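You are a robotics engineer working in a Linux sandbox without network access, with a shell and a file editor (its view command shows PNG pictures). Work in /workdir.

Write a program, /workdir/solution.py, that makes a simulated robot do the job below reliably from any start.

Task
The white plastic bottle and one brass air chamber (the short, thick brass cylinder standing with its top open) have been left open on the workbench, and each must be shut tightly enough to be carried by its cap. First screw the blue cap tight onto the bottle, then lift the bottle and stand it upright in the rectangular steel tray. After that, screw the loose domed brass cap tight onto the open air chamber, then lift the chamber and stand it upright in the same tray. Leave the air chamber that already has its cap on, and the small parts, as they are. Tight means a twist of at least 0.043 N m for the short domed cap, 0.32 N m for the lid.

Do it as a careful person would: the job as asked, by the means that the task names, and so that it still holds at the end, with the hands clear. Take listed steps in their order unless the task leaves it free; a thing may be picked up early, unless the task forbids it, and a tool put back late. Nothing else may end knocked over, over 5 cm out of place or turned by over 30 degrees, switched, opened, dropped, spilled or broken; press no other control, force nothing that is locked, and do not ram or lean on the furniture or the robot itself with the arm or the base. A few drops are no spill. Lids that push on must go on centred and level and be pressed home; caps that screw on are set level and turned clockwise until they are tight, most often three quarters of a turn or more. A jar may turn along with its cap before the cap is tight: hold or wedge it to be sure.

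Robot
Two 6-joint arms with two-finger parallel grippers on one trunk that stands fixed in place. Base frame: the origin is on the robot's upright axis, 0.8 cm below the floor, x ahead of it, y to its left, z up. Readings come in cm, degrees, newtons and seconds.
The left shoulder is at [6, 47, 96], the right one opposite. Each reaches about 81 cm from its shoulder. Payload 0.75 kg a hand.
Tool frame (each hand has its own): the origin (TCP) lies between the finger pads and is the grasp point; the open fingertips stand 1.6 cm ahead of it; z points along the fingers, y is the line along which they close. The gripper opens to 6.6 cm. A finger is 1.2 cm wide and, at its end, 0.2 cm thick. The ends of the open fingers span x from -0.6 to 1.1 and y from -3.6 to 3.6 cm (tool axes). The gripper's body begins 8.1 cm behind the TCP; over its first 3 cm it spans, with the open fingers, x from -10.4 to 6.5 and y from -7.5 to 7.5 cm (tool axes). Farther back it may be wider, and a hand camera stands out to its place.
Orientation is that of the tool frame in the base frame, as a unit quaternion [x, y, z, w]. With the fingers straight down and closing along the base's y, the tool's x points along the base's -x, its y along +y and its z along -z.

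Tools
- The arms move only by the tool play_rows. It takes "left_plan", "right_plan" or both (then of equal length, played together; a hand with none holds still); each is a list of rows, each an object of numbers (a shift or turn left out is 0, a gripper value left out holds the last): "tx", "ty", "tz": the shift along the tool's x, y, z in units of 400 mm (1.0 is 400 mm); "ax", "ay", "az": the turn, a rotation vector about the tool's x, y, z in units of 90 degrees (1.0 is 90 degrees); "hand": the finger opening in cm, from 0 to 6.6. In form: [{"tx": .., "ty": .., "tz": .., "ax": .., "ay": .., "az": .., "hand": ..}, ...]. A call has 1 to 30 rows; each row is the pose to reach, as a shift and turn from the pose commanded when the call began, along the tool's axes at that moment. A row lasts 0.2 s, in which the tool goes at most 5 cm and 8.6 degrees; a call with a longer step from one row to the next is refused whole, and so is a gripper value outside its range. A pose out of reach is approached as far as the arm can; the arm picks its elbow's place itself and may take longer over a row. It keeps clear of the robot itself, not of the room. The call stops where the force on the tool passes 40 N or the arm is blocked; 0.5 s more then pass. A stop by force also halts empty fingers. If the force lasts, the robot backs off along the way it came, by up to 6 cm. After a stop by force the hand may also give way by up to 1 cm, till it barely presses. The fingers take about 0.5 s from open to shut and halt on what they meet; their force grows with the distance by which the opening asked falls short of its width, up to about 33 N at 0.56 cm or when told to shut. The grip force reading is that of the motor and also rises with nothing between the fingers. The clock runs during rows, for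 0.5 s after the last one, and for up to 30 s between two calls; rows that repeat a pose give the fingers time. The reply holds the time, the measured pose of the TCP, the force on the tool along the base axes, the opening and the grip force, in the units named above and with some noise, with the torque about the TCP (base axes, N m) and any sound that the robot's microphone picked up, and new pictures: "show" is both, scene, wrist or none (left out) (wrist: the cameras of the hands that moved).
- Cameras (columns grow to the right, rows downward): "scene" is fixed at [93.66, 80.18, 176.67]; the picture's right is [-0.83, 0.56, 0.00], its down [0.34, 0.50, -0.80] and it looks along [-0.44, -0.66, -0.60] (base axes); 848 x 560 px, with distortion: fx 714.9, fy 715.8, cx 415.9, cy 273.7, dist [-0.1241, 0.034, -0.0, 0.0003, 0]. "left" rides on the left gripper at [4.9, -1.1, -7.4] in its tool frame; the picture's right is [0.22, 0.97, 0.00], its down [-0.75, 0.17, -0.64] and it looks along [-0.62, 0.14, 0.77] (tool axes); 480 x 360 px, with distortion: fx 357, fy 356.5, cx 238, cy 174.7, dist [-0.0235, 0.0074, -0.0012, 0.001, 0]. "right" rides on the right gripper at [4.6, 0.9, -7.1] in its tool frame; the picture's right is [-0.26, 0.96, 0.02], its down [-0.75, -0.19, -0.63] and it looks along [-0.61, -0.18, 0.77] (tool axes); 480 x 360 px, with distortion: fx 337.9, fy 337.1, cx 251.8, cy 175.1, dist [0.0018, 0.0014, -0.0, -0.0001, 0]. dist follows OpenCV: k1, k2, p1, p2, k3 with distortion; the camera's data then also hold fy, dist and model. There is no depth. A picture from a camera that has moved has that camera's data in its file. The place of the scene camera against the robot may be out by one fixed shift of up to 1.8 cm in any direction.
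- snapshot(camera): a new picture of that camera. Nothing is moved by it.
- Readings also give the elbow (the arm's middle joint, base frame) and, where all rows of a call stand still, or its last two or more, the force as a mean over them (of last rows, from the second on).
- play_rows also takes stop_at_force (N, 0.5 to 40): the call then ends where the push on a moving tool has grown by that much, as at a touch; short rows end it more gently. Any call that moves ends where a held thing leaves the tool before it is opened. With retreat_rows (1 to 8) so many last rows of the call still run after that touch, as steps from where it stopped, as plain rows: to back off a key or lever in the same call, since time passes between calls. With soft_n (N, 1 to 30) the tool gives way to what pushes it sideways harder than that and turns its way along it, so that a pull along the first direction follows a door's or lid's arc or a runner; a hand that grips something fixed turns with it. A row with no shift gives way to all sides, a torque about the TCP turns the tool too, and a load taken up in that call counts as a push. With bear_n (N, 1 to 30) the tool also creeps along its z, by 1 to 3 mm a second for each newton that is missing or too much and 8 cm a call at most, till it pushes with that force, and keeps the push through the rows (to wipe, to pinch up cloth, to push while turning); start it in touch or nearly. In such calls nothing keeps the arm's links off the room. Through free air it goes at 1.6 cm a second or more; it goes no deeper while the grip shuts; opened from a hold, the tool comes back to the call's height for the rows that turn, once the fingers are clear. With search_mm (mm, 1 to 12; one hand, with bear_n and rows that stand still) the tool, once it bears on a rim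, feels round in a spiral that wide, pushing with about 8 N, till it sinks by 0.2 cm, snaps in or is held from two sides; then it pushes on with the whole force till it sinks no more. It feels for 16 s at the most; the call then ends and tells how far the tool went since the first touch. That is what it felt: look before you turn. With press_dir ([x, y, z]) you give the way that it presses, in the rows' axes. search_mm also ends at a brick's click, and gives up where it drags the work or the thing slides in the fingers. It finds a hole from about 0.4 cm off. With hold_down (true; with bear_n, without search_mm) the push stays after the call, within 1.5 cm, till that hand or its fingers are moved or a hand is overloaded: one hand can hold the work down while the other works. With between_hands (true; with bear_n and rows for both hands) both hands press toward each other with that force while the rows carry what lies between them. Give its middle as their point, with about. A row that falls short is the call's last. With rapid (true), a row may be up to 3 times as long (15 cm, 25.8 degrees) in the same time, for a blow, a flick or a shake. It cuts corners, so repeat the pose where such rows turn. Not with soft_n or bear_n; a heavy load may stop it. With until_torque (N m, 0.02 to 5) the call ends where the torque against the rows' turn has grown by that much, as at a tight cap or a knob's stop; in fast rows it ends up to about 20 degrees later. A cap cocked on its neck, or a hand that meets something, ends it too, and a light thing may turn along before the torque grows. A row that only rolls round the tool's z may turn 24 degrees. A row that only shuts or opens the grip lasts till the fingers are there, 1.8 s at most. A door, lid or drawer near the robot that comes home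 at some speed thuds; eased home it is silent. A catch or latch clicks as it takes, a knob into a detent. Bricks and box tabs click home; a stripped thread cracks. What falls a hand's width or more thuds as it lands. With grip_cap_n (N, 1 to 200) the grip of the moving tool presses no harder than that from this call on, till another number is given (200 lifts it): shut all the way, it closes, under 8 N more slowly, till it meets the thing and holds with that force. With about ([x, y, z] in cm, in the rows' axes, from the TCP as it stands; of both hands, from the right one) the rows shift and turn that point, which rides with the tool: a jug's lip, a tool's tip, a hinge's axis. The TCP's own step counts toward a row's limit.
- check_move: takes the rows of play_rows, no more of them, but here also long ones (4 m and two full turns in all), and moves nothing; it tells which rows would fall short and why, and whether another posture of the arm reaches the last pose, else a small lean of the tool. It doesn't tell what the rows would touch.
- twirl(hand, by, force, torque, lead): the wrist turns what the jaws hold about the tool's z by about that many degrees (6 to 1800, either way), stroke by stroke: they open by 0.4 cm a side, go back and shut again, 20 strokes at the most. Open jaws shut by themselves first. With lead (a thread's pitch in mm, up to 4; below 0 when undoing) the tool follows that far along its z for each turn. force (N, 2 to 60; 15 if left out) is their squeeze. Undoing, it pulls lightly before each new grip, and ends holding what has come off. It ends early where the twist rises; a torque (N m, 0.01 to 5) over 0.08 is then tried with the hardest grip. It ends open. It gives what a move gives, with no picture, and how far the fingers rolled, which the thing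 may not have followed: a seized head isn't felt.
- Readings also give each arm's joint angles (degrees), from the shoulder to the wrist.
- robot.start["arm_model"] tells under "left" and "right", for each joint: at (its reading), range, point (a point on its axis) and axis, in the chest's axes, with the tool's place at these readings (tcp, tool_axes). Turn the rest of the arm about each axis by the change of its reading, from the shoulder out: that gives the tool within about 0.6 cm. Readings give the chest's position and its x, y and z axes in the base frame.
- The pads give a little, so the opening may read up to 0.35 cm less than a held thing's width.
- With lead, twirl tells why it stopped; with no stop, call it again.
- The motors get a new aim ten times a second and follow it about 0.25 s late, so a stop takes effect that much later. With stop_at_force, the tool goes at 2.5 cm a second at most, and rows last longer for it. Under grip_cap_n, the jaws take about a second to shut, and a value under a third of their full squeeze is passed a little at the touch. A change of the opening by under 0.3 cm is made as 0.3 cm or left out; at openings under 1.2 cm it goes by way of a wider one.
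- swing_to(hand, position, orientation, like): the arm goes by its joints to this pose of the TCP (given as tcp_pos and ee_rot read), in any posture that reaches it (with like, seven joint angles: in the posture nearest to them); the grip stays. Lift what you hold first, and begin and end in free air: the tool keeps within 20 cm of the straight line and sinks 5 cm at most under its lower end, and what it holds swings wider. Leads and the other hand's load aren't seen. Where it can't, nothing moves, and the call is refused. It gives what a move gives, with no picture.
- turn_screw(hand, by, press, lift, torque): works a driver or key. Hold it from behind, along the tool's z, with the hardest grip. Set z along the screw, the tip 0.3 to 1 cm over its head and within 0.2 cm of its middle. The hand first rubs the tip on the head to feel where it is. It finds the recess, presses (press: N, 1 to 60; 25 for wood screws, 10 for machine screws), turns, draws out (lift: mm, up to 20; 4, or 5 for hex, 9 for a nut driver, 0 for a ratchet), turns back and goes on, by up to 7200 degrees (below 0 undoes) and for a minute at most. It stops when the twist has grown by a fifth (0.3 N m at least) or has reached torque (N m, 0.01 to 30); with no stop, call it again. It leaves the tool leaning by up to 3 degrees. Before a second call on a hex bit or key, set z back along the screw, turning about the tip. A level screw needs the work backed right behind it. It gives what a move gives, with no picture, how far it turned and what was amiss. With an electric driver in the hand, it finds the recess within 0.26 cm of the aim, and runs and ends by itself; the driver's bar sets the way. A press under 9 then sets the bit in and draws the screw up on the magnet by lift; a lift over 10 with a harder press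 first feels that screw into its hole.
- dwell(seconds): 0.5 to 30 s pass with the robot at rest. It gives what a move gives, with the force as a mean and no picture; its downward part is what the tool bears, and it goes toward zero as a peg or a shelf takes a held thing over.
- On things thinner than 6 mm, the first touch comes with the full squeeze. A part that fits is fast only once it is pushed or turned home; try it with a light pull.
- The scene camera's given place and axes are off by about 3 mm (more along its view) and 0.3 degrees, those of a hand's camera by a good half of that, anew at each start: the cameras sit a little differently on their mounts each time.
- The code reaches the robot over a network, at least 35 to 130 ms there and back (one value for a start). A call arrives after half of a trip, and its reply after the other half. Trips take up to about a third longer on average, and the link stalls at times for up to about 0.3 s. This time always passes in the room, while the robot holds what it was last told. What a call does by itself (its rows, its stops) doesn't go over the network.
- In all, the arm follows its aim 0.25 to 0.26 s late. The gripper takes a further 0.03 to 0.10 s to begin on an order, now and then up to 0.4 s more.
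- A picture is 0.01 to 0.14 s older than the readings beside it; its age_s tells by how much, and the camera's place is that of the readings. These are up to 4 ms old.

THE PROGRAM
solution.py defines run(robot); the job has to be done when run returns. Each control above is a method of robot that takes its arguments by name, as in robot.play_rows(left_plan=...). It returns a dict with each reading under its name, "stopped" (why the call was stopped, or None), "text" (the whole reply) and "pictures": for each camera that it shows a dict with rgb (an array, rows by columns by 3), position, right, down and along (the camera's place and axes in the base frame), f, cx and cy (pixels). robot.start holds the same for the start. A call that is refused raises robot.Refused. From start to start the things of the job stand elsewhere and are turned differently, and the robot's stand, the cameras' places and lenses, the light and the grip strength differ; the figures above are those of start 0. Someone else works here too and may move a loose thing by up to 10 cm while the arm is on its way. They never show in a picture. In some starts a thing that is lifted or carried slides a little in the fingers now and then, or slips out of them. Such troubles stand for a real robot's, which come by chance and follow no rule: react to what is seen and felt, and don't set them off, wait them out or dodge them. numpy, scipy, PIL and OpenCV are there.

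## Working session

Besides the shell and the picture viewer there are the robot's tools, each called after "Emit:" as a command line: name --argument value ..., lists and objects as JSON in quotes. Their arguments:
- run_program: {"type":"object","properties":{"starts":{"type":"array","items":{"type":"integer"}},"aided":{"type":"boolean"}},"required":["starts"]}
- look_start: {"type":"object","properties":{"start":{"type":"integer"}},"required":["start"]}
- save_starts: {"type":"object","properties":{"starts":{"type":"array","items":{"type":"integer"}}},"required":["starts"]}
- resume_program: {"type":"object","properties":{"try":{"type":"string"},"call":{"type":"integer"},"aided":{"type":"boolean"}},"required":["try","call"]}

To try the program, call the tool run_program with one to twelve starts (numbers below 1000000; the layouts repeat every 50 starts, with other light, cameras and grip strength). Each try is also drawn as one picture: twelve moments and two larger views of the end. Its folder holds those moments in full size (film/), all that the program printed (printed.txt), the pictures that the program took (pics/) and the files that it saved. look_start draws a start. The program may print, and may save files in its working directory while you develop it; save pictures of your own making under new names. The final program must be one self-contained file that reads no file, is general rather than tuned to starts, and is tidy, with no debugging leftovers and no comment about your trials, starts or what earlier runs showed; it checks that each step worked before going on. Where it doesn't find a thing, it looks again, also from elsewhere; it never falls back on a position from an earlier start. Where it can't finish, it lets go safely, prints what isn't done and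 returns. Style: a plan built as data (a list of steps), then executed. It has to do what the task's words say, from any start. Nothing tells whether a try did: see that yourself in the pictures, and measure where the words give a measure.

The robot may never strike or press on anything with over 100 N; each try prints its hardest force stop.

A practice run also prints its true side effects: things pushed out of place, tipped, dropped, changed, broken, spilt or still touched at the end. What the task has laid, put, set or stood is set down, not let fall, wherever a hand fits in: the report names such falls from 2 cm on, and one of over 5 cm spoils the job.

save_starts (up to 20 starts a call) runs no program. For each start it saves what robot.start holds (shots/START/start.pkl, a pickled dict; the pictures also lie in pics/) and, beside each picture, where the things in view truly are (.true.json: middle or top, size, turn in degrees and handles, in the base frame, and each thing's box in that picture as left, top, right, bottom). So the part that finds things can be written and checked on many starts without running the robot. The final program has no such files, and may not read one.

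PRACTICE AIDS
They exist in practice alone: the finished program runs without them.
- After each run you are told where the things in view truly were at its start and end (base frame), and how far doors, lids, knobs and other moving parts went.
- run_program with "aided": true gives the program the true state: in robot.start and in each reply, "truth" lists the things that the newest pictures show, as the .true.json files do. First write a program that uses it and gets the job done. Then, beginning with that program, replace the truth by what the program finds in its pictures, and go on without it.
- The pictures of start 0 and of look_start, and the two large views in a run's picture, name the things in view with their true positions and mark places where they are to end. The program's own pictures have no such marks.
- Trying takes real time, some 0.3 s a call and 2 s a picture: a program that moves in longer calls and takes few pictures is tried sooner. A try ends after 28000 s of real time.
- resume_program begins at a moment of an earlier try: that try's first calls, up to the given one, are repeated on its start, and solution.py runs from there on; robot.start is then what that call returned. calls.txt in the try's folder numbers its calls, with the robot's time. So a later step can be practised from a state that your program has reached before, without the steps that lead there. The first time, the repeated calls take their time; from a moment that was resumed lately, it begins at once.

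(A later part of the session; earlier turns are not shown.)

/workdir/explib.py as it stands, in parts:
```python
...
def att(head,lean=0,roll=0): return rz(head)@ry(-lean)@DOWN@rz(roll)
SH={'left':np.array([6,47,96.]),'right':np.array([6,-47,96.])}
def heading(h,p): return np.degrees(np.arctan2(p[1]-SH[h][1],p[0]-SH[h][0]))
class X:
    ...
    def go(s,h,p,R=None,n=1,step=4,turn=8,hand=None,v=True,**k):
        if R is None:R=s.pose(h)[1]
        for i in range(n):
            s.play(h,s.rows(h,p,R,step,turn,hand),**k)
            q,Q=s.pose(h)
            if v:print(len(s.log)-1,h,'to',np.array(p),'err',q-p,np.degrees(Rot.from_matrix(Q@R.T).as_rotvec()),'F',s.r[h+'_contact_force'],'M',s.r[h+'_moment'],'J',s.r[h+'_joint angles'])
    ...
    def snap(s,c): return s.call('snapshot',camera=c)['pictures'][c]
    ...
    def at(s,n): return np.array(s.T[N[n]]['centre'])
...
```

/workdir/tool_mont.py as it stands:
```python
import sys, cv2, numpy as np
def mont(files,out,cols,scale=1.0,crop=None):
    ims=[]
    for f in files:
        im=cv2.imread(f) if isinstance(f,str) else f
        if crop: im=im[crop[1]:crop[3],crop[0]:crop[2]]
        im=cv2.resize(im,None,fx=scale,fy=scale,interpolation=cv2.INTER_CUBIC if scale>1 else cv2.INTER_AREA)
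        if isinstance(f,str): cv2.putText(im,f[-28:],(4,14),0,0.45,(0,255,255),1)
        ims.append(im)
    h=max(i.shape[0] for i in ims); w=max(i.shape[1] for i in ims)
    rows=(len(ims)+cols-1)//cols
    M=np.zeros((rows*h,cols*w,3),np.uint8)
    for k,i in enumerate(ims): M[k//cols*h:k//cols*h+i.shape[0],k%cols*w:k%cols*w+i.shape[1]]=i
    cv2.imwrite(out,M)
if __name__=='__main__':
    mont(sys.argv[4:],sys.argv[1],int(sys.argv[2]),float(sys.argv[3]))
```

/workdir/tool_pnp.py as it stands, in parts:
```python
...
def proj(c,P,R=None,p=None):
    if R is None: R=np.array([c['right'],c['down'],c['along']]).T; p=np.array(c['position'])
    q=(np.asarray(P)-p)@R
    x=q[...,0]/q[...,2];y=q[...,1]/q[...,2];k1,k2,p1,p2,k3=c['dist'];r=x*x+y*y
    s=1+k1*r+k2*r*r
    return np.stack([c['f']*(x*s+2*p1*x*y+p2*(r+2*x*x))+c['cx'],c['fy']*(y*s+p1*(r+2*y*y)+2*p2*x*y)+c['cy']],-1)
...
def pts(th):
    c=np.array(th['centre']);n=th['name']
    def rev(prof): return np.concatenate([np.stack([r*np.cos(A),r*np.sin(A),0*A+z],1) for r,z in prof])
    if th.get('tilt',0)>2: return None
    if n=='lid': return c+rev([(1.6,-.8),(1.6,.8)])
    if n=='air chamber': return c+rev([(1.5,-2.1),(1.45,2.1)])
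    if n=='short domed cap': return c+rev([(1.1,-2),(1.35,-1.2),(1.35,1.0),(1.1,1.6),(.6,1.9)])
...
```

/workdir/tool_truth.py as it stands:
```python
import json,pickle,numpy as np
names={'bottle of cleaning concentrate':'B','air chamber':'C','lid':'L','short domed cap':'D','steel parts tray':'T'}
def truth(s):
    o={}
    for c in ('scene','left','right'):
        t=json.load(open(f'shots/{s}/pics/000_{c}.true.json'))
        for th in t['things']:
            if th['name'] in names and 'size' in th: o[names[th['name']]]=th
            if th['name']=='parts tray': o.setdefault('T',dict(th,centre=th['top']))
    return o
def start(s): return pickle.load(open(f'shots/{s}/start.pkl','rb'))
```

View /workdir/v/a.png

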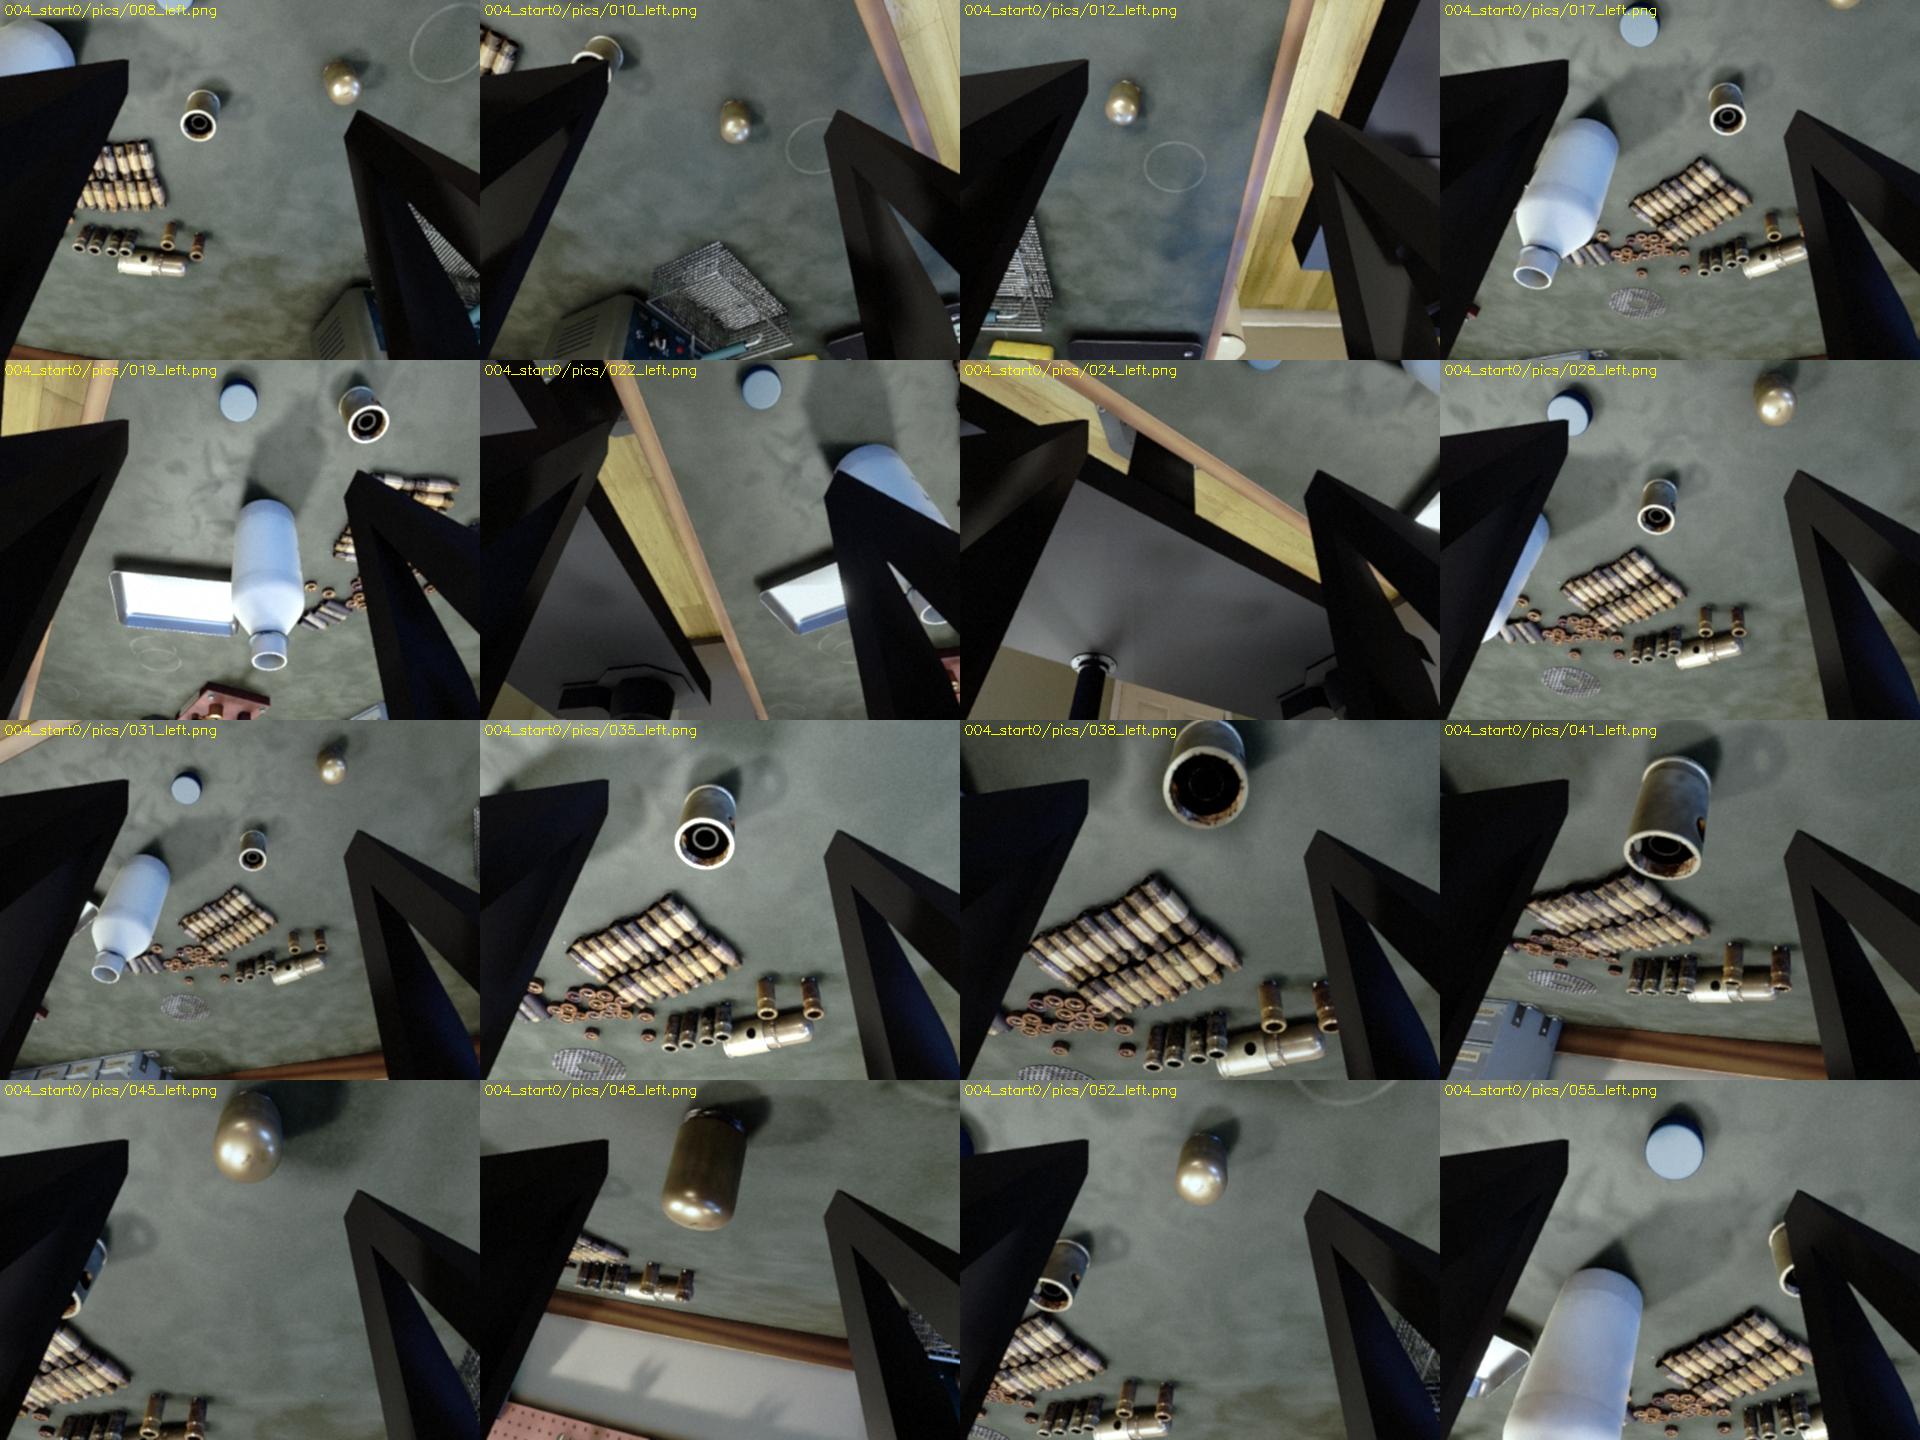

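```bash
cd /workdir; head -12 runs/004_start0/calls.txt | tr '\n' ';'; cat > e2.py <<'E'
def main(x):
    z=x.at('C')[2]-2.1
    rng=np.random.default_rng(1)
    C=x.at('C');B=x.at('B')
    nip=x.T['threaded pipe nipple']['centre']
    for h,sg in (('left',1),('right',-1)):
        o='right' if h=='left' else 'left'
        x.go(o,[25,-40*sg,z+30],att(20*sg),v=False)
        n=0
        while n<22:
            p=np.array([rng.uniform(18,48),rng.uniform(-8,40)*sg if h=='left' else rng.uniform(-25,15),z+rng.uniform(22,32)])
            lean=rng.choice([0,0,15,30]) if h=='left' else rng.choice([0,15,30])
            tgt=(C+np.array(nip))/2
            hd=np.degrees(np.arctan2(tgt[1]-p[1],tgt[0]-p[0]))-13*sg+rng.uniform(-10,10)
            d=np.hypot(*(tgt-p)[:2])+5
            el=np.degrees(np.arctan2(d,p[2]+7-z))
            if abs(el-lean-37)>14: continue
            R=att(hd,lean)
            w=p-20*R[:,2]-SH[h]
            if np.linalg.norm(w)>56 or abs(hd-heading(h,p))>100 or (lean==0 and w[2]>40): continue
            if lean>0 and abs(hd-heading(h,p))>50: continue
            x.go(h,p,R,v=False);x.snap(h);n+=1
E
cat explib.py e2.py > solution.py
```

```text
1 1.8 s play_rows;2 3.3 s play_rows;3 4.1 s play_rows;4 4.8 s play_rows;5 4.9 s snapshot;6 6.7 s play_rows;7 6.7 s snapshot;8 8.5 s play_rows;9 8.5 s snapshot;10 10.1 s play_rows;11 10.2 s snapshot;12 13.7 s play_rows;
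```

Emit:
run_program --starts '[1,3,18]' --aided true

```text
start 1: the program ran to its end; ended at 73 s after 90 calls; force stops 0; side effects: none; picture: runs/005_start1/film.png
truly, at the start (base frame, cm): bottle of cleaning concentrate middle [42.9, 3.8, 95.7], turned 105.0 degrees; parts tray top [41.4, -24.3, 87.7], turned 64.0 degrees; air chamber middle [45.7, 16.4, 89.4], turned 136.0 degrees; lid middle [39.6, 11.0, 88.1], turned -85.0 degrees; short domed cap middle [41.3, 26.2, 89.2], turned -85.0 degrees; steel parts tray middle [41.4, -24.3, 88.4], turned 64.0 degrees; threaded pipe nipple middle [56.3, 12.2, 87.9], turned -72.0 degrees; threaded pipe nipple middle [56.9, 11.0, 87.9], turned -72.0 degrees; threaded pipe nipple middle [57.6, 9.9, 87.9], turned -72.0 degrees; threaded pipe nipple middle [58.0, 8.6, 87.9], turned -76.0 degrees; threaded pipe nipple middle [59.5, 3.6, 87.9], turned -75.0 degrees; threaded pipe nipple middle [59.2, 4.8, 87.9], turned -75.0 degrees; threaded pipe nipple middle [58.2, 7.2, 87.9], turned -76.0 degrees; threaded pipe nipple middle [58.9, 6.1, 87.9], turned -75.0 degrees; threaded pipe nipple middle [60.4, 2.5, 87.9], turned -75.0 degrees; threaded pipe nipple middle [60.3, 14.2, 87.9], turned -68.0 degrees
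truly, at the end (base frame, cm): bottle of cleaning concentrate middle [42.9, 3.8, 95.7], turned 105.0 degrees; parts tray top [41.4, -24.3, 87.7], turned 64.0 degrees; air chamber middle [45.7, 16.4, 89.4], turned 136.0 degrees; steel parts tray middle [41.4, -24.3, 88.4], turned 64.0 degrees; short domed cap middle [41.3, 26.2, 89.2], turned -85.0 degrees; lid middle [39.6, 11.0, 88.1], turned -85.0 degrees; parts scale tare button middle [28.0, 69.7, 89.2], slid to -0.0 (shut 0.0, open 0.2); wire basket middle [55.5, 50.5, 91.9], turned -85.0 degrees
truly, parts that move: clamp ram slides from 0 (shut) to 32 (open) mm: 0 at the start, 0 to 0 on the way, 0 at the end; clamp lever turns from 0 (shut) to 90 (open) degrees: 0 at the start, 0 to 0 on the way, 0 at the end; cleaner timer turns from 0 (shut) to 270 (open) degrees: 0 at the start, 0 to 0 on the way, 0 at the end; parts scale tare button slides from 0 (shut) to 2 (open) mm: -0 at the start, -0 to -0 on the way, -0 at the end

start 3: the program ran to its end; ended at 73 s after 90 calls; force stops 0; side effects: none; picture: runs/005_start3/film.png
truly, at the start (base frame, cm): bottle of cleaning concentrate middle [36.8, -3.6, 96.1], turned 26.0 degrees; parts tray top [40.5, -18.9, 88.1], turned 108.0 degrees; air chamber middle [47.8, 27.3, 89.8], turned -85.0 degrees; lid middle [38.5, 13.2, 88.5], turned -85.0 degrees; steel parts tray middle [40.5, -18.9, 88.8], turned 108.0 degrees; short domed cap middle [40.3, 28.4, 89.6], turned -85.0 degrees; threaded pipe nipple middle [55.3, 14.4, 88.3], turned -72.0 degrees; threaded pipe nipple middle [55.9, 13.2, 88.3], turned -72.0 degrees; threaded pipe nipple middle [56.6, 12.1, 88.3], turned -72.0 degrees; threaded pipe nipple middle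 [57.0, 10.8, 88.3], turned -76.0 degrees; threaded pipe nipple middle [57.2, 9.5, 88.3], turned -76.0 degrees; threaded pipe nipple middle [57.9, 8.3, 88.3], turned -75.0 degrees; threaded pipe nipple middle [58.2, 7.0, 88.3], turned -75.0 degrees; threaded pipe nipple middle [58.5, 5.8, 88.3], turned -75.0 degrees; threaded pipe nipple middle [59.3, 16.4, 88.3], turned -68.0 degrees; threaded pipe nipple middle [59.3, 4.7, 88.3], turned -75.0 degrees
truly, at the end (base frame, cm): bottle of cleaning concentrate middle [36.8, -3.6, 96.1], turned 26.0 degrees; parts tray top [40.5, -18.9, 88.1], turned 108.0 degrees; air chamber middle [47.8, 27.3, 89.8], turned -85.0 degrees; steel parts tray middle [40.5, -18.9, 88.8], turned 108.0 degrees; short domed cap middle [40.3, 28.4, 89.6], turned -85.0 degrees; lid middle [38.5, 13.2, 88.5], turned -85.0 degrees; parts scale tare button middle [27.0, 72.0, 89.6], slid to -0.0 (shut 0.0, open 0.2); wire basket middle [54.6, 52.7, 92.3], turned -85.0 degrees; threaded pipe nipple middle [58.5, 5.8, 88.3], turned -75.0 degrees; threaded pipe nipple middle [58.2, 7.0, 88.3], turned -75.0 degrees; threaded pipe nipple middle [59.3, 4.7, 88.3], turned -75.0 degrees; threaded pipe nipple middle [57.2, 9.5, 88.3], turned -76.0 degrees; threaded pipe nipple middle [57.9, 8.3, 88.3], turned -75.0 degrees; threaded pipe nipple middle [57.0, 10.8, 88.3], turned -76.0 degrees
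truly, parts that move: cleaner timer turns from 0 (shut) to 270 (open) degrees: 0 at the start, 0 to 0 on the way, 0 at the end; parts scale tare button slides from 0 (shut) to 2 (open) mm: -0 at the start, -0 to -0 on the way, -0 at the end

start 18: the program ran to its end; ended at 71 s after 90 calls; force stops 0; side effects: none; picture: runs/005_start18/film.png
truly, at the start (base frame, cm): bottle of cleaning concentrate middle [43.6, -7.1, 96.1], turned 88.0 degrees; parts tray top [41.7, -24.5, 88.1], turned -177.0 degrees; air chamber middle [46.9, 11.5, 89.8], turned 52.0 degrees; lid middle [40.9, 8.1, 88.5], turned -94.0 degrees; steel parts tray middle [41.7, -24.5, 88.8], turned -177.0 degrees; short domed cap middle [45.1, 22.8, 89.7], turned -94.0 degrees; knurled ring nut middle [58.3, -9.7, 88.1], turned -77.0 degrees; threaded pipe nipple middle [57.7, 6.6, 88.3], turned -81.0 degrees; threaded pipe nipple middle [58.1, 5.4, 88.3], turned -81.0 degrees; threaded pipe nipple middle [58.6, 4.2, 88.3], turned -81.0 degrees; clamp lever middle [61.0, -44.3, 108.7], turned to 0.0 degrees (shut 0.0, open 90.0); threaded pipe nipple middle [58.8, 2.7, 88.3], turned -85.0 degrees; threaded pipe nipple middle [58.8, 1.4, 88.3], turned -85.0 degrees; short burner tube middle [62.2, -17.6, 88.4], turned 78.0 degrees; clamp ram middle [58.8, -46.4, 104.7], slid to 0.0 (shut 0.0, open 3.2); threaded pipe nipple middle [59.3, 0.2, 88.3], turned -84.0 degrees
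truly, at the end (base frame, cm): bottle of cleaning concentrate middle [43.6, -7.1, 96.1], turned 88.0 degrees; parts tray top [41.7, -24.5, 88.1], turned -177.0 degrees; air chamber middle [46.9, 11.5, 89.8], turned 52.0 degrees; steel parts tray middle [41.7, -24.5, 88.8], turned -177.0 degrees; short domed cap middle [45.1, 22.8, 89.7], turned -94.0 degrees; lid middle [40.9, 8.1, 88.5], turned -94.0 degrees
truly, parts that move: clamp lever turns from 0 (shut) to 90 (open) degrees: 0 at the start, 0 to 0 on the way, 0 at the end; clamp ram slides from 0 (shut) to 32 (open) mm: 0 at the start, 0 to 0 on the way, 0 at the end; sealing pad slides from 0 (shut) to 13 (open) mm: -0 at the start, -0 to -0 on the way, -0 at the end; hand pump slides from 0 (shut) to 40 (open) mm: -0 at the start, -0 to -0 on the way, -0 at the end; vent button slides from 0 (shut) to 4 (open) mm: -0 at the start, -0 to -0 on the way, -0 at the end; cleaner timer turns from 0 (shut) to 270 (open) degrees: 0 at the start, 0 to 0 on the way, 0 at the end
```

```bash
cd /workdir; cat > tool_kin.py <<'E'
import pickle,sys,numpy as np
from tool_pnp import *
np.set_printoptions(precision=2,suppress=True,linewidth=200)
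IDX=[0,1,3,4,5,6]
def fk(m,q,full=False):
    R=np.eye(3);t=np.zeros(3);ax=[];pt=[]
    for k,i in enumerate(IDX):
        a=np.array(m['axis'][i]);a=a/np.linalg.norm(a);p=np.array(m['point'][i])
        ax.append(R@a);pt.append(R@p+t)
        D=Rot.from_rotvec(a*np.radians(q[k]-m['at'][i])).as_matrix()
        t=t+R@(p-D@p);R=R@D
    P=R@np.array(m['tcp'])+t;Q=R@np.array(m['tool_axes']).T
    return (P,Q,np.array(ax),np.array(pt)) if full else (P,Q)
def grav(P,Q,ax,pt):
    ms=[(0.79,pt[1]*.35+pt[2]*.65,1),(0.32,pt[2]*.5+pt[3]*.5,2),(0.41,pt[3]*.5+pt[4]*.5,3),(0.12,pt[4]+Q[:,2]*4.6,4),(0.6,pt[4]+Q[:,2]*10.5-Q[:,0]*1.5,5)]
    return np.array([sum(np.cross((c-pt[j])/100,[0,0,-9.81*m])@ax[j] for m,c,l in ms if l>=j) for j in range(6)])
def load(f,h):
    L=pickle.load(open(f,'rb'));m=L[0][2]['arm_model'][h];V=[]
    for n,k,r in L:
        if n=='snapshot' and k['camera']==h:
            q=np.array(r[h+'_joint angles'])[IDX];P,Q,ax,pt=fk(m,q,True);g=grav(P,Q,ax,pt);o=np.array(r['chest position'])
            T=[t for t in r['truth'] if 'box' in t and 'size' in t and 'centre' in t and max(t['size'])<5]
            V.append(dict(q=q,P=P+o,Q=Q,ax=ax,pt=pt+o,g=g,c=r['pictures'][h],T=T,tcp=np.array(r[h+'_tcp_pos']),R=Rot.from_quat(r[h+'_ee_rot']).as_matrix(),PT=[pts(t) for t in T],F=r[h+'_contact_force'],M=r[h+'_moment']))
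    return m,V
def resid(v,w,dt):
    c=v['c'];R0=np.array([c['right'],c['down'],c['along']]).T;p0=np.array(c['position'])
    D=Rot.from_rotvec(w).as_matrix();R=D@R0;p=v['tcp']+dt+D@(p0-v['tcp']);o=[]
    for t,P in zip(v['T'],v['PT']):
        b=np.array(t['box'],float)
        if P is None: o+=list(proj(c,t['centre'],R,p)-(b[:2]+b[2:])/2)
        else:
            u=proj(c,P,R,p);o+=list(np.r_[u.min(0),u.max(0)]-b)
    return o
def model(m,v,x):
    dq=x[:6]+x[6:12]*v['g']+x[12:18]*np.tanh(v['g']/0.05)
    P,Q=fk(m,v['q']+dq);P0,Q0=fk(m,v['q'])
    D=Q@Rot.from_rotvec(np.radians(x[18:21])).as_matrix()@Q0.T
    return Rot.from_matrix(D).as_rotvec(),P-P0+Q@x[21:24]+x[24:27]
if __name__=='__main__':
  for f in sys.argv[1:]:
    for h in ('left','right'):
        m,V=load(f,h)
        if not V: continue
        print(f,h,'fk err',np.abs([v['P']-v['tcp'] for v in V]).max(0),'n',[len(v['T']) for v in V])
        for name,sig in (('offs',[3]*6+[1e-3]*12+[.2]*3+[.2]*3+[1e-3]*3),('offs+base',[3]*6+[1e-3]*12+[.2]*3+[.2]*3+[1]*3),('offs+tool',[3]*6+[1e-3]*12+[3]*3+[1]*3+[1e-3]*3),('+sag',[3]*6+[1]*12+[.2]*3+[.2]*3+[1e-3]*3),('all',[3]*6+[1]*12+[3]*3+[1]*3+[1]*3)):
            sig=np.array(sig)
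            fun=lambda y:np.concatenate([resid(v,*model(m,v,y*sig)) for v in V]+[y*.4])
            r=least_squares(fun,np.zeros(27),loss='soft_l1',max_nfev=8);r=least_squares(fun,r.x,loss='cauchy',max_nfev=8)
            x=r.x*sig
            print('  ',name,'cost %.0f med %.2f'%(r.cost,np.median(abs(r.fun))),x[:6],x[6:12],x[12:18],x[18:24],x[24:])
E
python3 - <<'E'
import pickle
L=pickle.load(open('runs/005_start1/log.pkl','rb'))
print(L[3][0],str(L[3][2]['truth'])[:500])
E
time python3 tool_kin.py runs/005_start1/log.pkl
```

```text
snapshot [{'name': 'bottle of cleaning concentrate', 'centre': [42.9, 3.8, 95.7], 'size': [6.4, 6.4, 16.8], 'yaw': 105.0, 'tilt': 0, 'foot_top_z': [87.3, 104.1]}, {'name': 'parts tray', 'top': [41.4, -24.3, 87.7], 'size': [15.6, 10.1], 'yaw': 64.0}, {'name': 'air chamber', 'centre': [45.7, 16.4, 89.4], 'size': [3.0, 3.0, 4.2], 'yaw': 136.0, 'tilt': 0, 'foot_top_z': [87.3, 91.5]}, {'name': 'lid', 'centre': [39.6, 11.0, 88.1], 'size': [3.2, 3.2, 1.6], 'yaw': -85.0, 'tilt': 0, 'foot_top_z': [87.3, 88.9]}, {
runs/005_start1/log.pkl left fk err [0.04 0.04 0.08] n [0, 0, 0, 0, 0, 0, 0, 0, 0, 0, 0, 0, 0, 0, 0, 0, 0, 0, 0, 0, 0, 0]
   offs cost 0 med 0.00 [0. 0. 0. 0. 0. 0.] [0. 0. 0. 0. 0. 0.] [0. 0. 0. 0. 0. 0.] [0. 0. 0. 0. 0. 0.] [0. 0. 0.]
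   offs+base cost 0 med 0.00 [0. 0. 0. 0. 0. 0.] [0. 0. 0. 0. 0. 0.] [0. 0. 0. 0. 0. 0.] [0. 0. 0. 0. 0. 0.] [0. 0. 0.]
   offs+tool cost 0 med 0.00 [0. 0. 0. 0. 0. 0.] [0. 0. 0. 0. 0. 0.] [0. 0. 0. 0. 0. 0.] [0. 0. 0. 0. 0. 0.] [0. 0. 0.]
   +sag cost 0 med 0.00 [0. 0. 0. 0. 0. 0.] [0. 0. 0. 0. 0. 0.] [0. 0. 0. 0. 0. 0.] [0. 0. 0. 0. 0. 0.] [0. 0. 0.]
   all cost 0 med 0.00 [0. 0. 0. 0. 0. 0.] [0. 0. 0. 0. 0. 0.] [0. 0. 0. 0. 0. 0.] [0. 0. 0. 0. 0. 0.] [0. 0. 0.]
runs/005_start1/log.pkl right fk err [0.05 0.04 0.07] n [0, 0, 0, 0, 0, 0, 0, 0, 0, 0, 0, 0, 0, 0, 0, 0, 0, 0, 0, 0, 0, 0]
   offs cost 0 med 0.00 [0. 0. 0. 0. 0. 0.] [0. 0. 0. 0. 0. 0.] [0. 0. 0. 0. 0. 0.] [0. 0. 0. 0. 0. 0.] [0. 0. 0.]
   offs+base cost 0 med 0.00 [0. 0. 0. 0. 0. 0.] [0. 0. 0. 0. 0. 0.] [0. 0. 0. 0. 0. 0.] [0. 0. 0. 0. 0. 0.] [0. 0. 0.]
   offs+tool cost 0 med 0.00 [0. 0. 0. 0. 0. 0.] [0. 0. 0. 0. 0. 0.] [0. 0. 0. 0. 0. 0.] [0. 0. 0. 0. 0. 0.] [0. 0. 0.]
   +sag cost 0 med 0.00 [0. 0. 0. 0. 0. 0.] [0. 0. 0. 0. 0. 0.] [0. 0. 0. 0. 0. 0.] [0. 0. 0. 0. 0. 0.] [0. 0. 0.]
   all cost 0 med 0.00 [0. 0. 0. 0. 0. 0.] [0. 0. 0. 0. 0. 0.] [0. 0. 0. 0. 0. 0.] [0. 0. 0. 0. 0. 0.] [0. 0. 0.]
real	0m4.654s
user	0m4.095s
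sys	0m0.127s
```

```bash
cd /workdir; python3 - <<'E'
import cv2,numpy as np
from tool_mont import mont
d='runs/004_start0/pics/'
def c(f,x,y,w,s):
    im=cv2.imread(f)[y:y+w,x:x+w]
    im=(255*(im/255.)**0.7).astype(np.uint8)
    return cv2.resize(im,(s,s),interpolation=cv2.INTER_CUBIC)
mont([c(d+'048_left.png',140,10,160,500),c(d+'041_left.png',150,15,160,500),c(d+'035_left.png',160,45,120,500),c(d+'019_left.png',175,125,200,500),c('shots/5/pics/000_right.png',310,0,170,500),c(d+'055_left.png',185,25,100,500)],'v/a.png',3)
E
python3 -c "import torch" ; python3 -c "import sklearn"; python3 -c "import mujoco"; python3 -c "import matplotlib"; pip list 2>/dev/null | head -30
```

```text
Traceback (most recent call last):
  File "<string>", line 1, in <module>
    import torch
ModuleNotFoundError: No module named 'torch'
Traceback (most recent call last):
  File "<string>", line 1, in <module>
    import sklearn
ModuleNotFoundError: No module named 'sklearn'
Traceback (most recent call last):
  File "<string>", line 1, in <module>
    import matplotlib
ModuleNotFoundError: No module named 'matplotlib'
```

View /workdir/v/a.png

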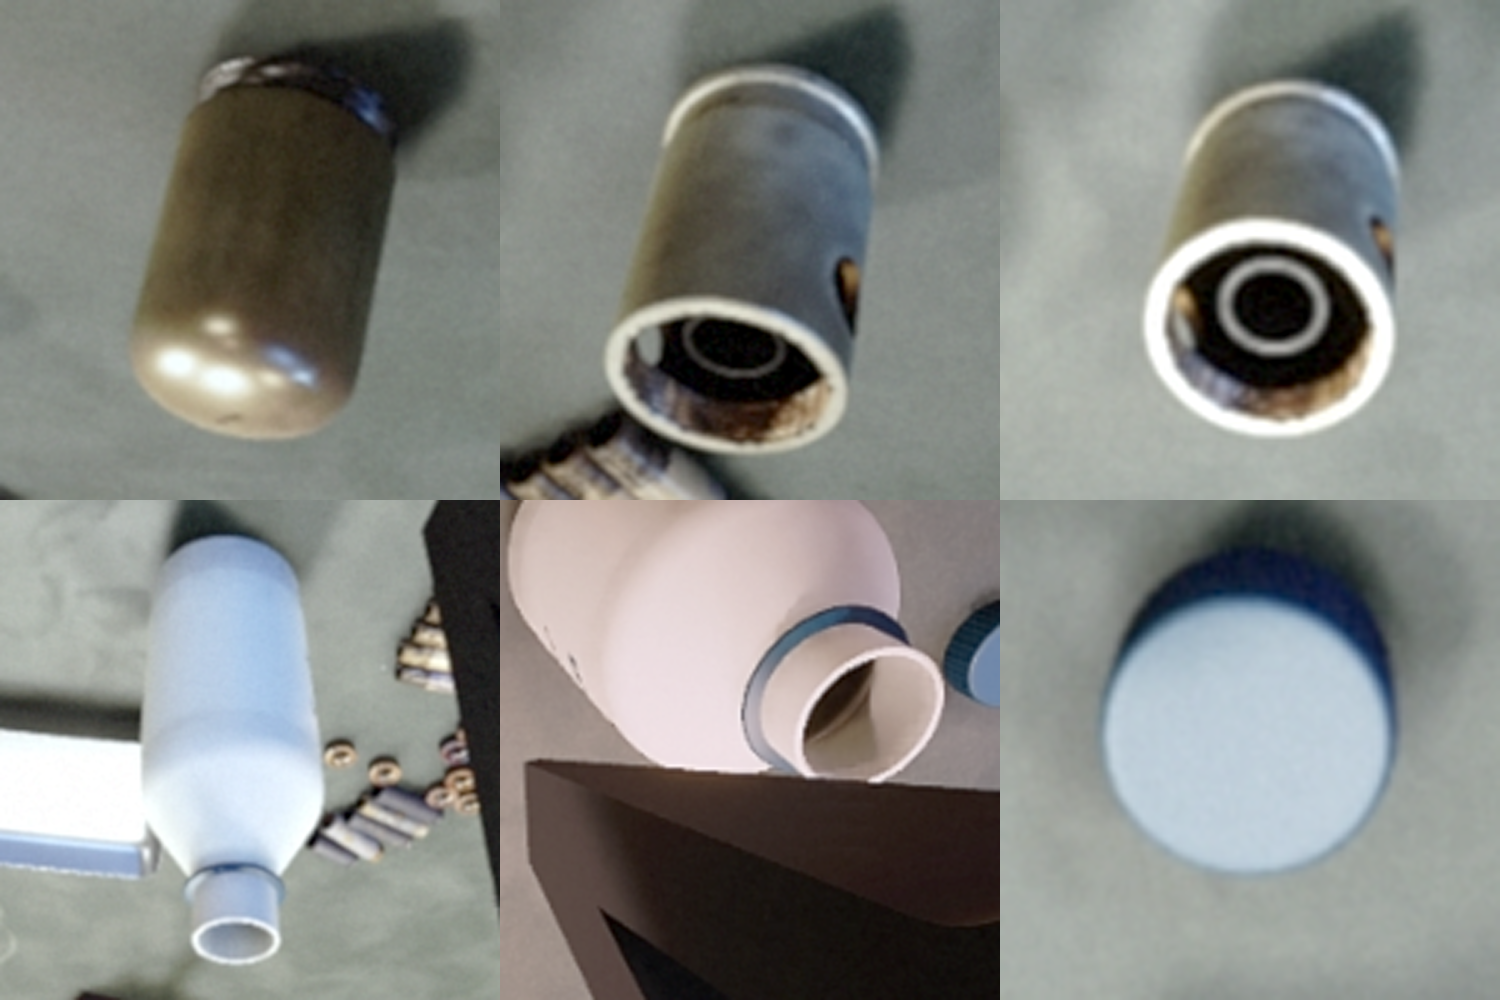

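```bash
cd /workdir; cat > t_sift.py <<'E'
from tool_kin import *
import cv2,time,itertools
def feats(V):
    G=[cv2.cvtColor(v['c']['rgb'],cv2.COLOR_RGB2GRAY) for v in V]
    m=(np.percentile(G,80,axis=0)>45).astype(np.uint8);m=cv2.erode(m,np.ones((13,13)))
    sift=cv2.SIFT_create(1200,contrastThreshold=0.006,sigma=1.8)
    for v,g in zip(V,G):
        k,d=sift.detectAndCompute(g,m);c=v['c'];v['mask']=m
        K=np.array([[c['f'],0,c['cx']],[0,c['fy'],c['cy']],[0,0,1]])
        v['uv']=np.array([p.pt for p in k])-0.25;u=cv2.undistortPoints(v['uv'][:,None],K,np.array(c['dist']))[:,0]
        v['ray']=np.c_[u,np.ones(len(u))]@np.array([c['right'],c['down'],c['along']]);v['ray']/=np.linalg.norm(v['ray'],axis=1)[:,None]
        v['d']=np.sqrt(d/d.sum(1)[:,None]);v['sz']=np.array([p.size for p in k])
def match(V):
    I=[];J=[];A=[];B=[];S=[];K=[]
    for i,j in itertools.combinations(range(len(V)),2):
        s=V[i]['d']@V[j]['d'].T;b=s.argmax(1);t=np.sort(s,1)[:,-2:];d=np.sqrt(2-2*np.minimum(t,1))
        ok=(d[:,1]<0.75*d[:,0])&(s.argmax(0)[b]==np.arange(len(b)))
        a=np.nonzero(ok)[0];I+=[i]*len(a);J+=[j]*len(a);A+=list(V[i]['ray'][a]);B+=list(V[j]['ray'][b[a]]);S+=list(V[i]['sz'][a]);K+=list(a)
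    return tuple(map(np.array,(I,J,A,B,S,K)))
def cams(m,V,x,extra=None):
    Ds=[];ps=[]
    for i,v in enumerate(V):
        w,dt=model(m,v,x)
        if extra is not None:w=w+np.radians(extra[i,:3]);dt=dt+extra[i,3:]
        D=Rot.from_rotvec(w).as_matrix();Ds.append(D);ps.append(v['tcp']+dt+D@(v['c']['position']-v['tcp']))
    return np.array(Ds),np.array(ps)
def epi(Ds,ps,M):
    I,J,A,B=M[:4]
    a=np.einsum('nij,nj->ni',Ds[I],A);b=np.einsum('nij,nj->ni',Ds[J],B);t=ps[J]-ps[I]
    na=np.cross(t,a);nb=np.cross(t,b)
    e=(na*b).sum(1)/np.sqrt((na**2).sum(1)+(nb**2).sum(1))*340
    n=np.cross(a,b);s=(nb*n).sum(1)/(n*n).sum(1)
    return e,ps[I]+a*s[:,None],np.linalg.norm(n,axis=1)
if __name__=='__main__':
  for f in sys.argv[1:]:
    for h in ('left','right'):
        m,V=load(f,h);feats(V);M=match(V)
        z=pickle.load(open(f,'rb'))[0][2]['truth'][0]['foot_top_z'][0]
        print(f,h,'feat',np.mean([len(v['d']) for v in V]),'matches',len(M[0]))
        x=np.zeros(27)
        for name,sig in (('offs',[3]*6+[1e-3]*12+[.2]*3+[.2]*3+[1e-3]*3),('offs+tool',[3]*6+[1e-3]*12+[3]*3+[1]*3+[1e-3]*3),('+sag',[3]*6+[1]*12+[.2]*3+[.2]*3+[1e-3]*3),('all',[3]*6+[1]*12+[3]*3+[1]*3+[1e-3]*3)):
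            sig=np.array(sig);y=np.zeros(27);y[:6]=x[:6]/3
            for sc in ((8,3,1,.5) if name=='offs' else (2,.5)):
                def fun(y):
                    e=epi(*cams(m,V,y*sig),M)[0]/sc
                    return np.r_[np.sign(e)*np.sqrt(np.log1p(e*e))*.5,y]
                r=least_squares(fun,y,max_nfev=8);y=r.x
            x=y*sig;e,P,par=epi(*cams(m,V,x),M);ok=(abs(e)<1)&(par>.2)
            print('  ',name,'cost %.0f inl %.2f med %.2f'%(r.cost,np.mean(abs(e)<1),np.median(abs(e))),x[:6],x[6:12],x[12:18],x[18:24],'z',np.percentile(P[ok,2]-z,[10,30,50,70]))
E
time python3 t_sift.py runs/005_start1/log.pkl runs/005_start3/log.pkl
```

```text
runs/005_start1/log.pkl left feat 1058.4545454545455 matches 17596
   offs cost 2729 inl 0.81 med 0.37 [-5.32  0.43 -0.99  4.61 -2.08  3.31] [ 0.  0. -0.  0. -0.  0.] [ 0. -0. -0.  0. -0.  0.] [ 0.15  0.12 -0.01  0.3   0.11 -0.32] z [-0.2   0.24  0.71  1.  ]
   offs+tool cost 2726 inl 0.81 med 0.37 [-5.44  0.46 -1.    4.61 -2.09  1.66] [-0.  0. -0.  0. -0.  0.] [ 0.  0.  0.  0. -0.  0.] [ 0.16  0.13 -1.66  0.3   0.11 -0.35] z [-0.2   0.23  0.7   0.99]
   +sag cost 2709 inl 0.82 med 0.37 [-4.97 -0.04  0.87  4.59 -2.6   3.23] [-0.    0.06 -0.29  0.63  0.85  0.03] [ 0.   -0.01  0.1   0.06  0.06  0.59] [ 0.1   0.08 -0.01  0.19  0.11  0.03] z [-0.85 -0.43 -0.03  0.27]
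   all cost 2708 inl 0.82 med 0.37 [-5.03 -0.04  0.83  4.59 -2.57  1.62] [ 0.    0.05 -0.29  0.62  0.84  0.03] [ 0.   -0.01  0.09  0.05  0.05  0.63] [ 0.11  0.08 -1.62  0.2   0.11  0.03] z [-0.83 -0.41 -0.01  0.29]
runs/005_start1/log.pkl right feat 1060.090909090909 matches 28265
   offs cost 4345 inl 0.80 med 0.45 [ 3.81  0.54  0.19  2.47 -1.33 -0.4 ] [-0.  0.  0. -0. -0. -0.] [-0.  0. -0.  0.  0. -0.] [-0.3   0.14 -0.    0.35  0.4  -0.4 ] z [-1.37 -0.9  -0.57 -0.12]
   offs+tool cost 4338 inl 0.80 med 0.45 [ 3.66  0.55  0.18  2.47 -1.33 -0.21] [-0.  0.  0. -0. -0. -0.] [-0.  0. -0.  0. -0. -0.] [-0.3   0.15 -0.19  0.36  0.42 -0.41] z [-1.38 -0.91 -0.57 -0.13]
   +sag cost 4339 inl 0.80 med 0.45 [ 3.55  0.5   0.07  2.47 -1.17 -0.4 ] [ 0.    0.01  0.04  0.01  0.03 -0.06] [-0.    0.05  0.01  0.02 -0.17 -1.23] [-0.31  0.21 -0.    0.28  0.41 -0.38] z [-1.52 -1.02 -0.7  -0.26]
   all cost 4332 inl 0.80 med 0.45 [ 3.34  0.47  0.02  2.47 -1.15 -0.21] [-0.    0.01  0.06 -0.09 -0.07 -0.06] [-0.    0.06 -0.    0.02 -0.17 -1.15] [-0.32  0.23 -0.2   0.31  0.42 -0.44] z [-1.43 -0.94 -0.62 -0.18]
runs/005_start3/log.pkl left feat 1055.7727272727273 matches 27814
   offs cost 2629 inl 0.91 med 0.22 [ 2.11  0.25  0.21 -4.45  0.62  0.56] [ 0.  0.  0.  0. -0.  0.] [ 0.  0. -0.  0. -0. -0.] [-0.19 -0.13 -0.   -0.22  0.45  0.07] z [-0.34 -0.1   0.42  0.83]
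   offs+tool cost 2626 inl 0.91 med 0.22 [ 1.98  0.24  0.21 -4.45  0.62  0.28] [ 0.  0.  0.  0. -0. -0.] [-0.  0.  0.  0. -0. -0.] [-0.19 -0.14 -0.28 -0.22  0.46  0.07] z [-0.33 -0.09  0.43  0.84]
   +sag cost 2604 inl 0.91 med 0.21 [ 1.13  0.28 -0.52 -4.45  1.04  0.55] [-0.    0.    0.16  0.03 -0.59 -0.02] [-0.    0.03 -0.06  0.01 -0.05 -0.41] [-0.19 -0.1  -0.   -0.2   0.43 -0.09] z [-0.12  0.13  0.59  1.01]
   all cost 2601 inl 0.91 med 0.21 [ 1.02  0.28 -0.51 -4.46  1.03  0.27] [-0.    0.    0.15  0.01 -0.61 -0.02] [-0.    0.03 -0.06  0.01 -0.05 -0.41] [-0.19 -0.11 -0.28 -0.19  0.44 -0.1 ] z [-0.1   0.15  0.61  1.03]
runs/005_start3/log.pkl right feat 1019.5 matches 27143
   offs cost 3327 inl 0.86 med 0.27 [ 1.72  0.16 -0.16 -0.93  1.42  2.32] [-0. -0. -0.  0. -0.  0.] [ 0.  0. -0.  0.  0.  0.] [-0.28  0.21  0.01  0.15  0.1  -0.15] z [-0.37 -0.03  0.44  1.2 ]
   offs+tool cost 3324 inl 0.86 med 0.27 [ 1.68  0.17 -0.17 -0.93  1.42  1.16] [-0. -0. -0.  0. -0.  0.] [ 0.  0. -0.  0.  0.  0.] [-0.28  0.22  1.16  0.14  0.11 -0.15] z [-0.38 -0.04  0.44  1.19]
   +sag cost 3314 inl 0.86 med 0.27 [ 1.88  0.2   0.23 -0.92  1.24  2.32] [-0.    0.   -0.08  0.49  0.18  0.02] [ 0.    0.02  0.03 -0.01  0.17  0.47] [-0.27  0.1   0.01  0.12  0.07 -0.07] z [-0.63 -0.27  0.19  0.96]
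   all cost 3313 inl 0.86 med 0.27 [ 1.85  0.2   0.22 -0.92  1.25  1.17] [ 0.    0.   -0.08  0.47  0.16  0.02] [ 0.    0.02  0.03 -0.01  0.17  0.48] [-0.27  0.11  1.16  0.12  0.07 -0.08] z [-0.62 -0.26  0.2   0.97]
real	2m46.916s
user	3m1.410s
sys	0m2.256s
```

```bash
cd /workdir
mkdir -p src; cat > t_finger.py <<'E'
from tool_truth import *
from tool_pnp import proj
from tool_mont import mont
from scipy.spatial.transform import Rotation as Rot
import cv2
ims=[]
for s in (1,2,3,5,9,12):
  for h in ('left','right'):
    d=start(s);c=d['pictures'][h];R=Rot.from_quat(d[h+'_ee_rot']).as_matrix();p=np.array(d[h+'_tcp_pos'])
    im=(255*(c['rgb'][...,::-1]/255.)**.6).astype(np.uint8).copy()
    for sg in (1,-1):
        P=[(x,sg*(3.3+y),z) for z,xs,ys in ((1.6,(-.6,.6),(0,.25)),(-5,(-2.0,2.0),(0,2.0))) for x in xs for y in ys]
        u=proj(c,np.array(P)@R.T+p)
        cv2.polylines(im,[cv2.convexHull(u.astype(np.int32))],True,(0,255,0),1)
    ims.append(im)
mont(ims,'v/a.png',4)
E
python3 t_finger.py
```

```text
(no output)
```

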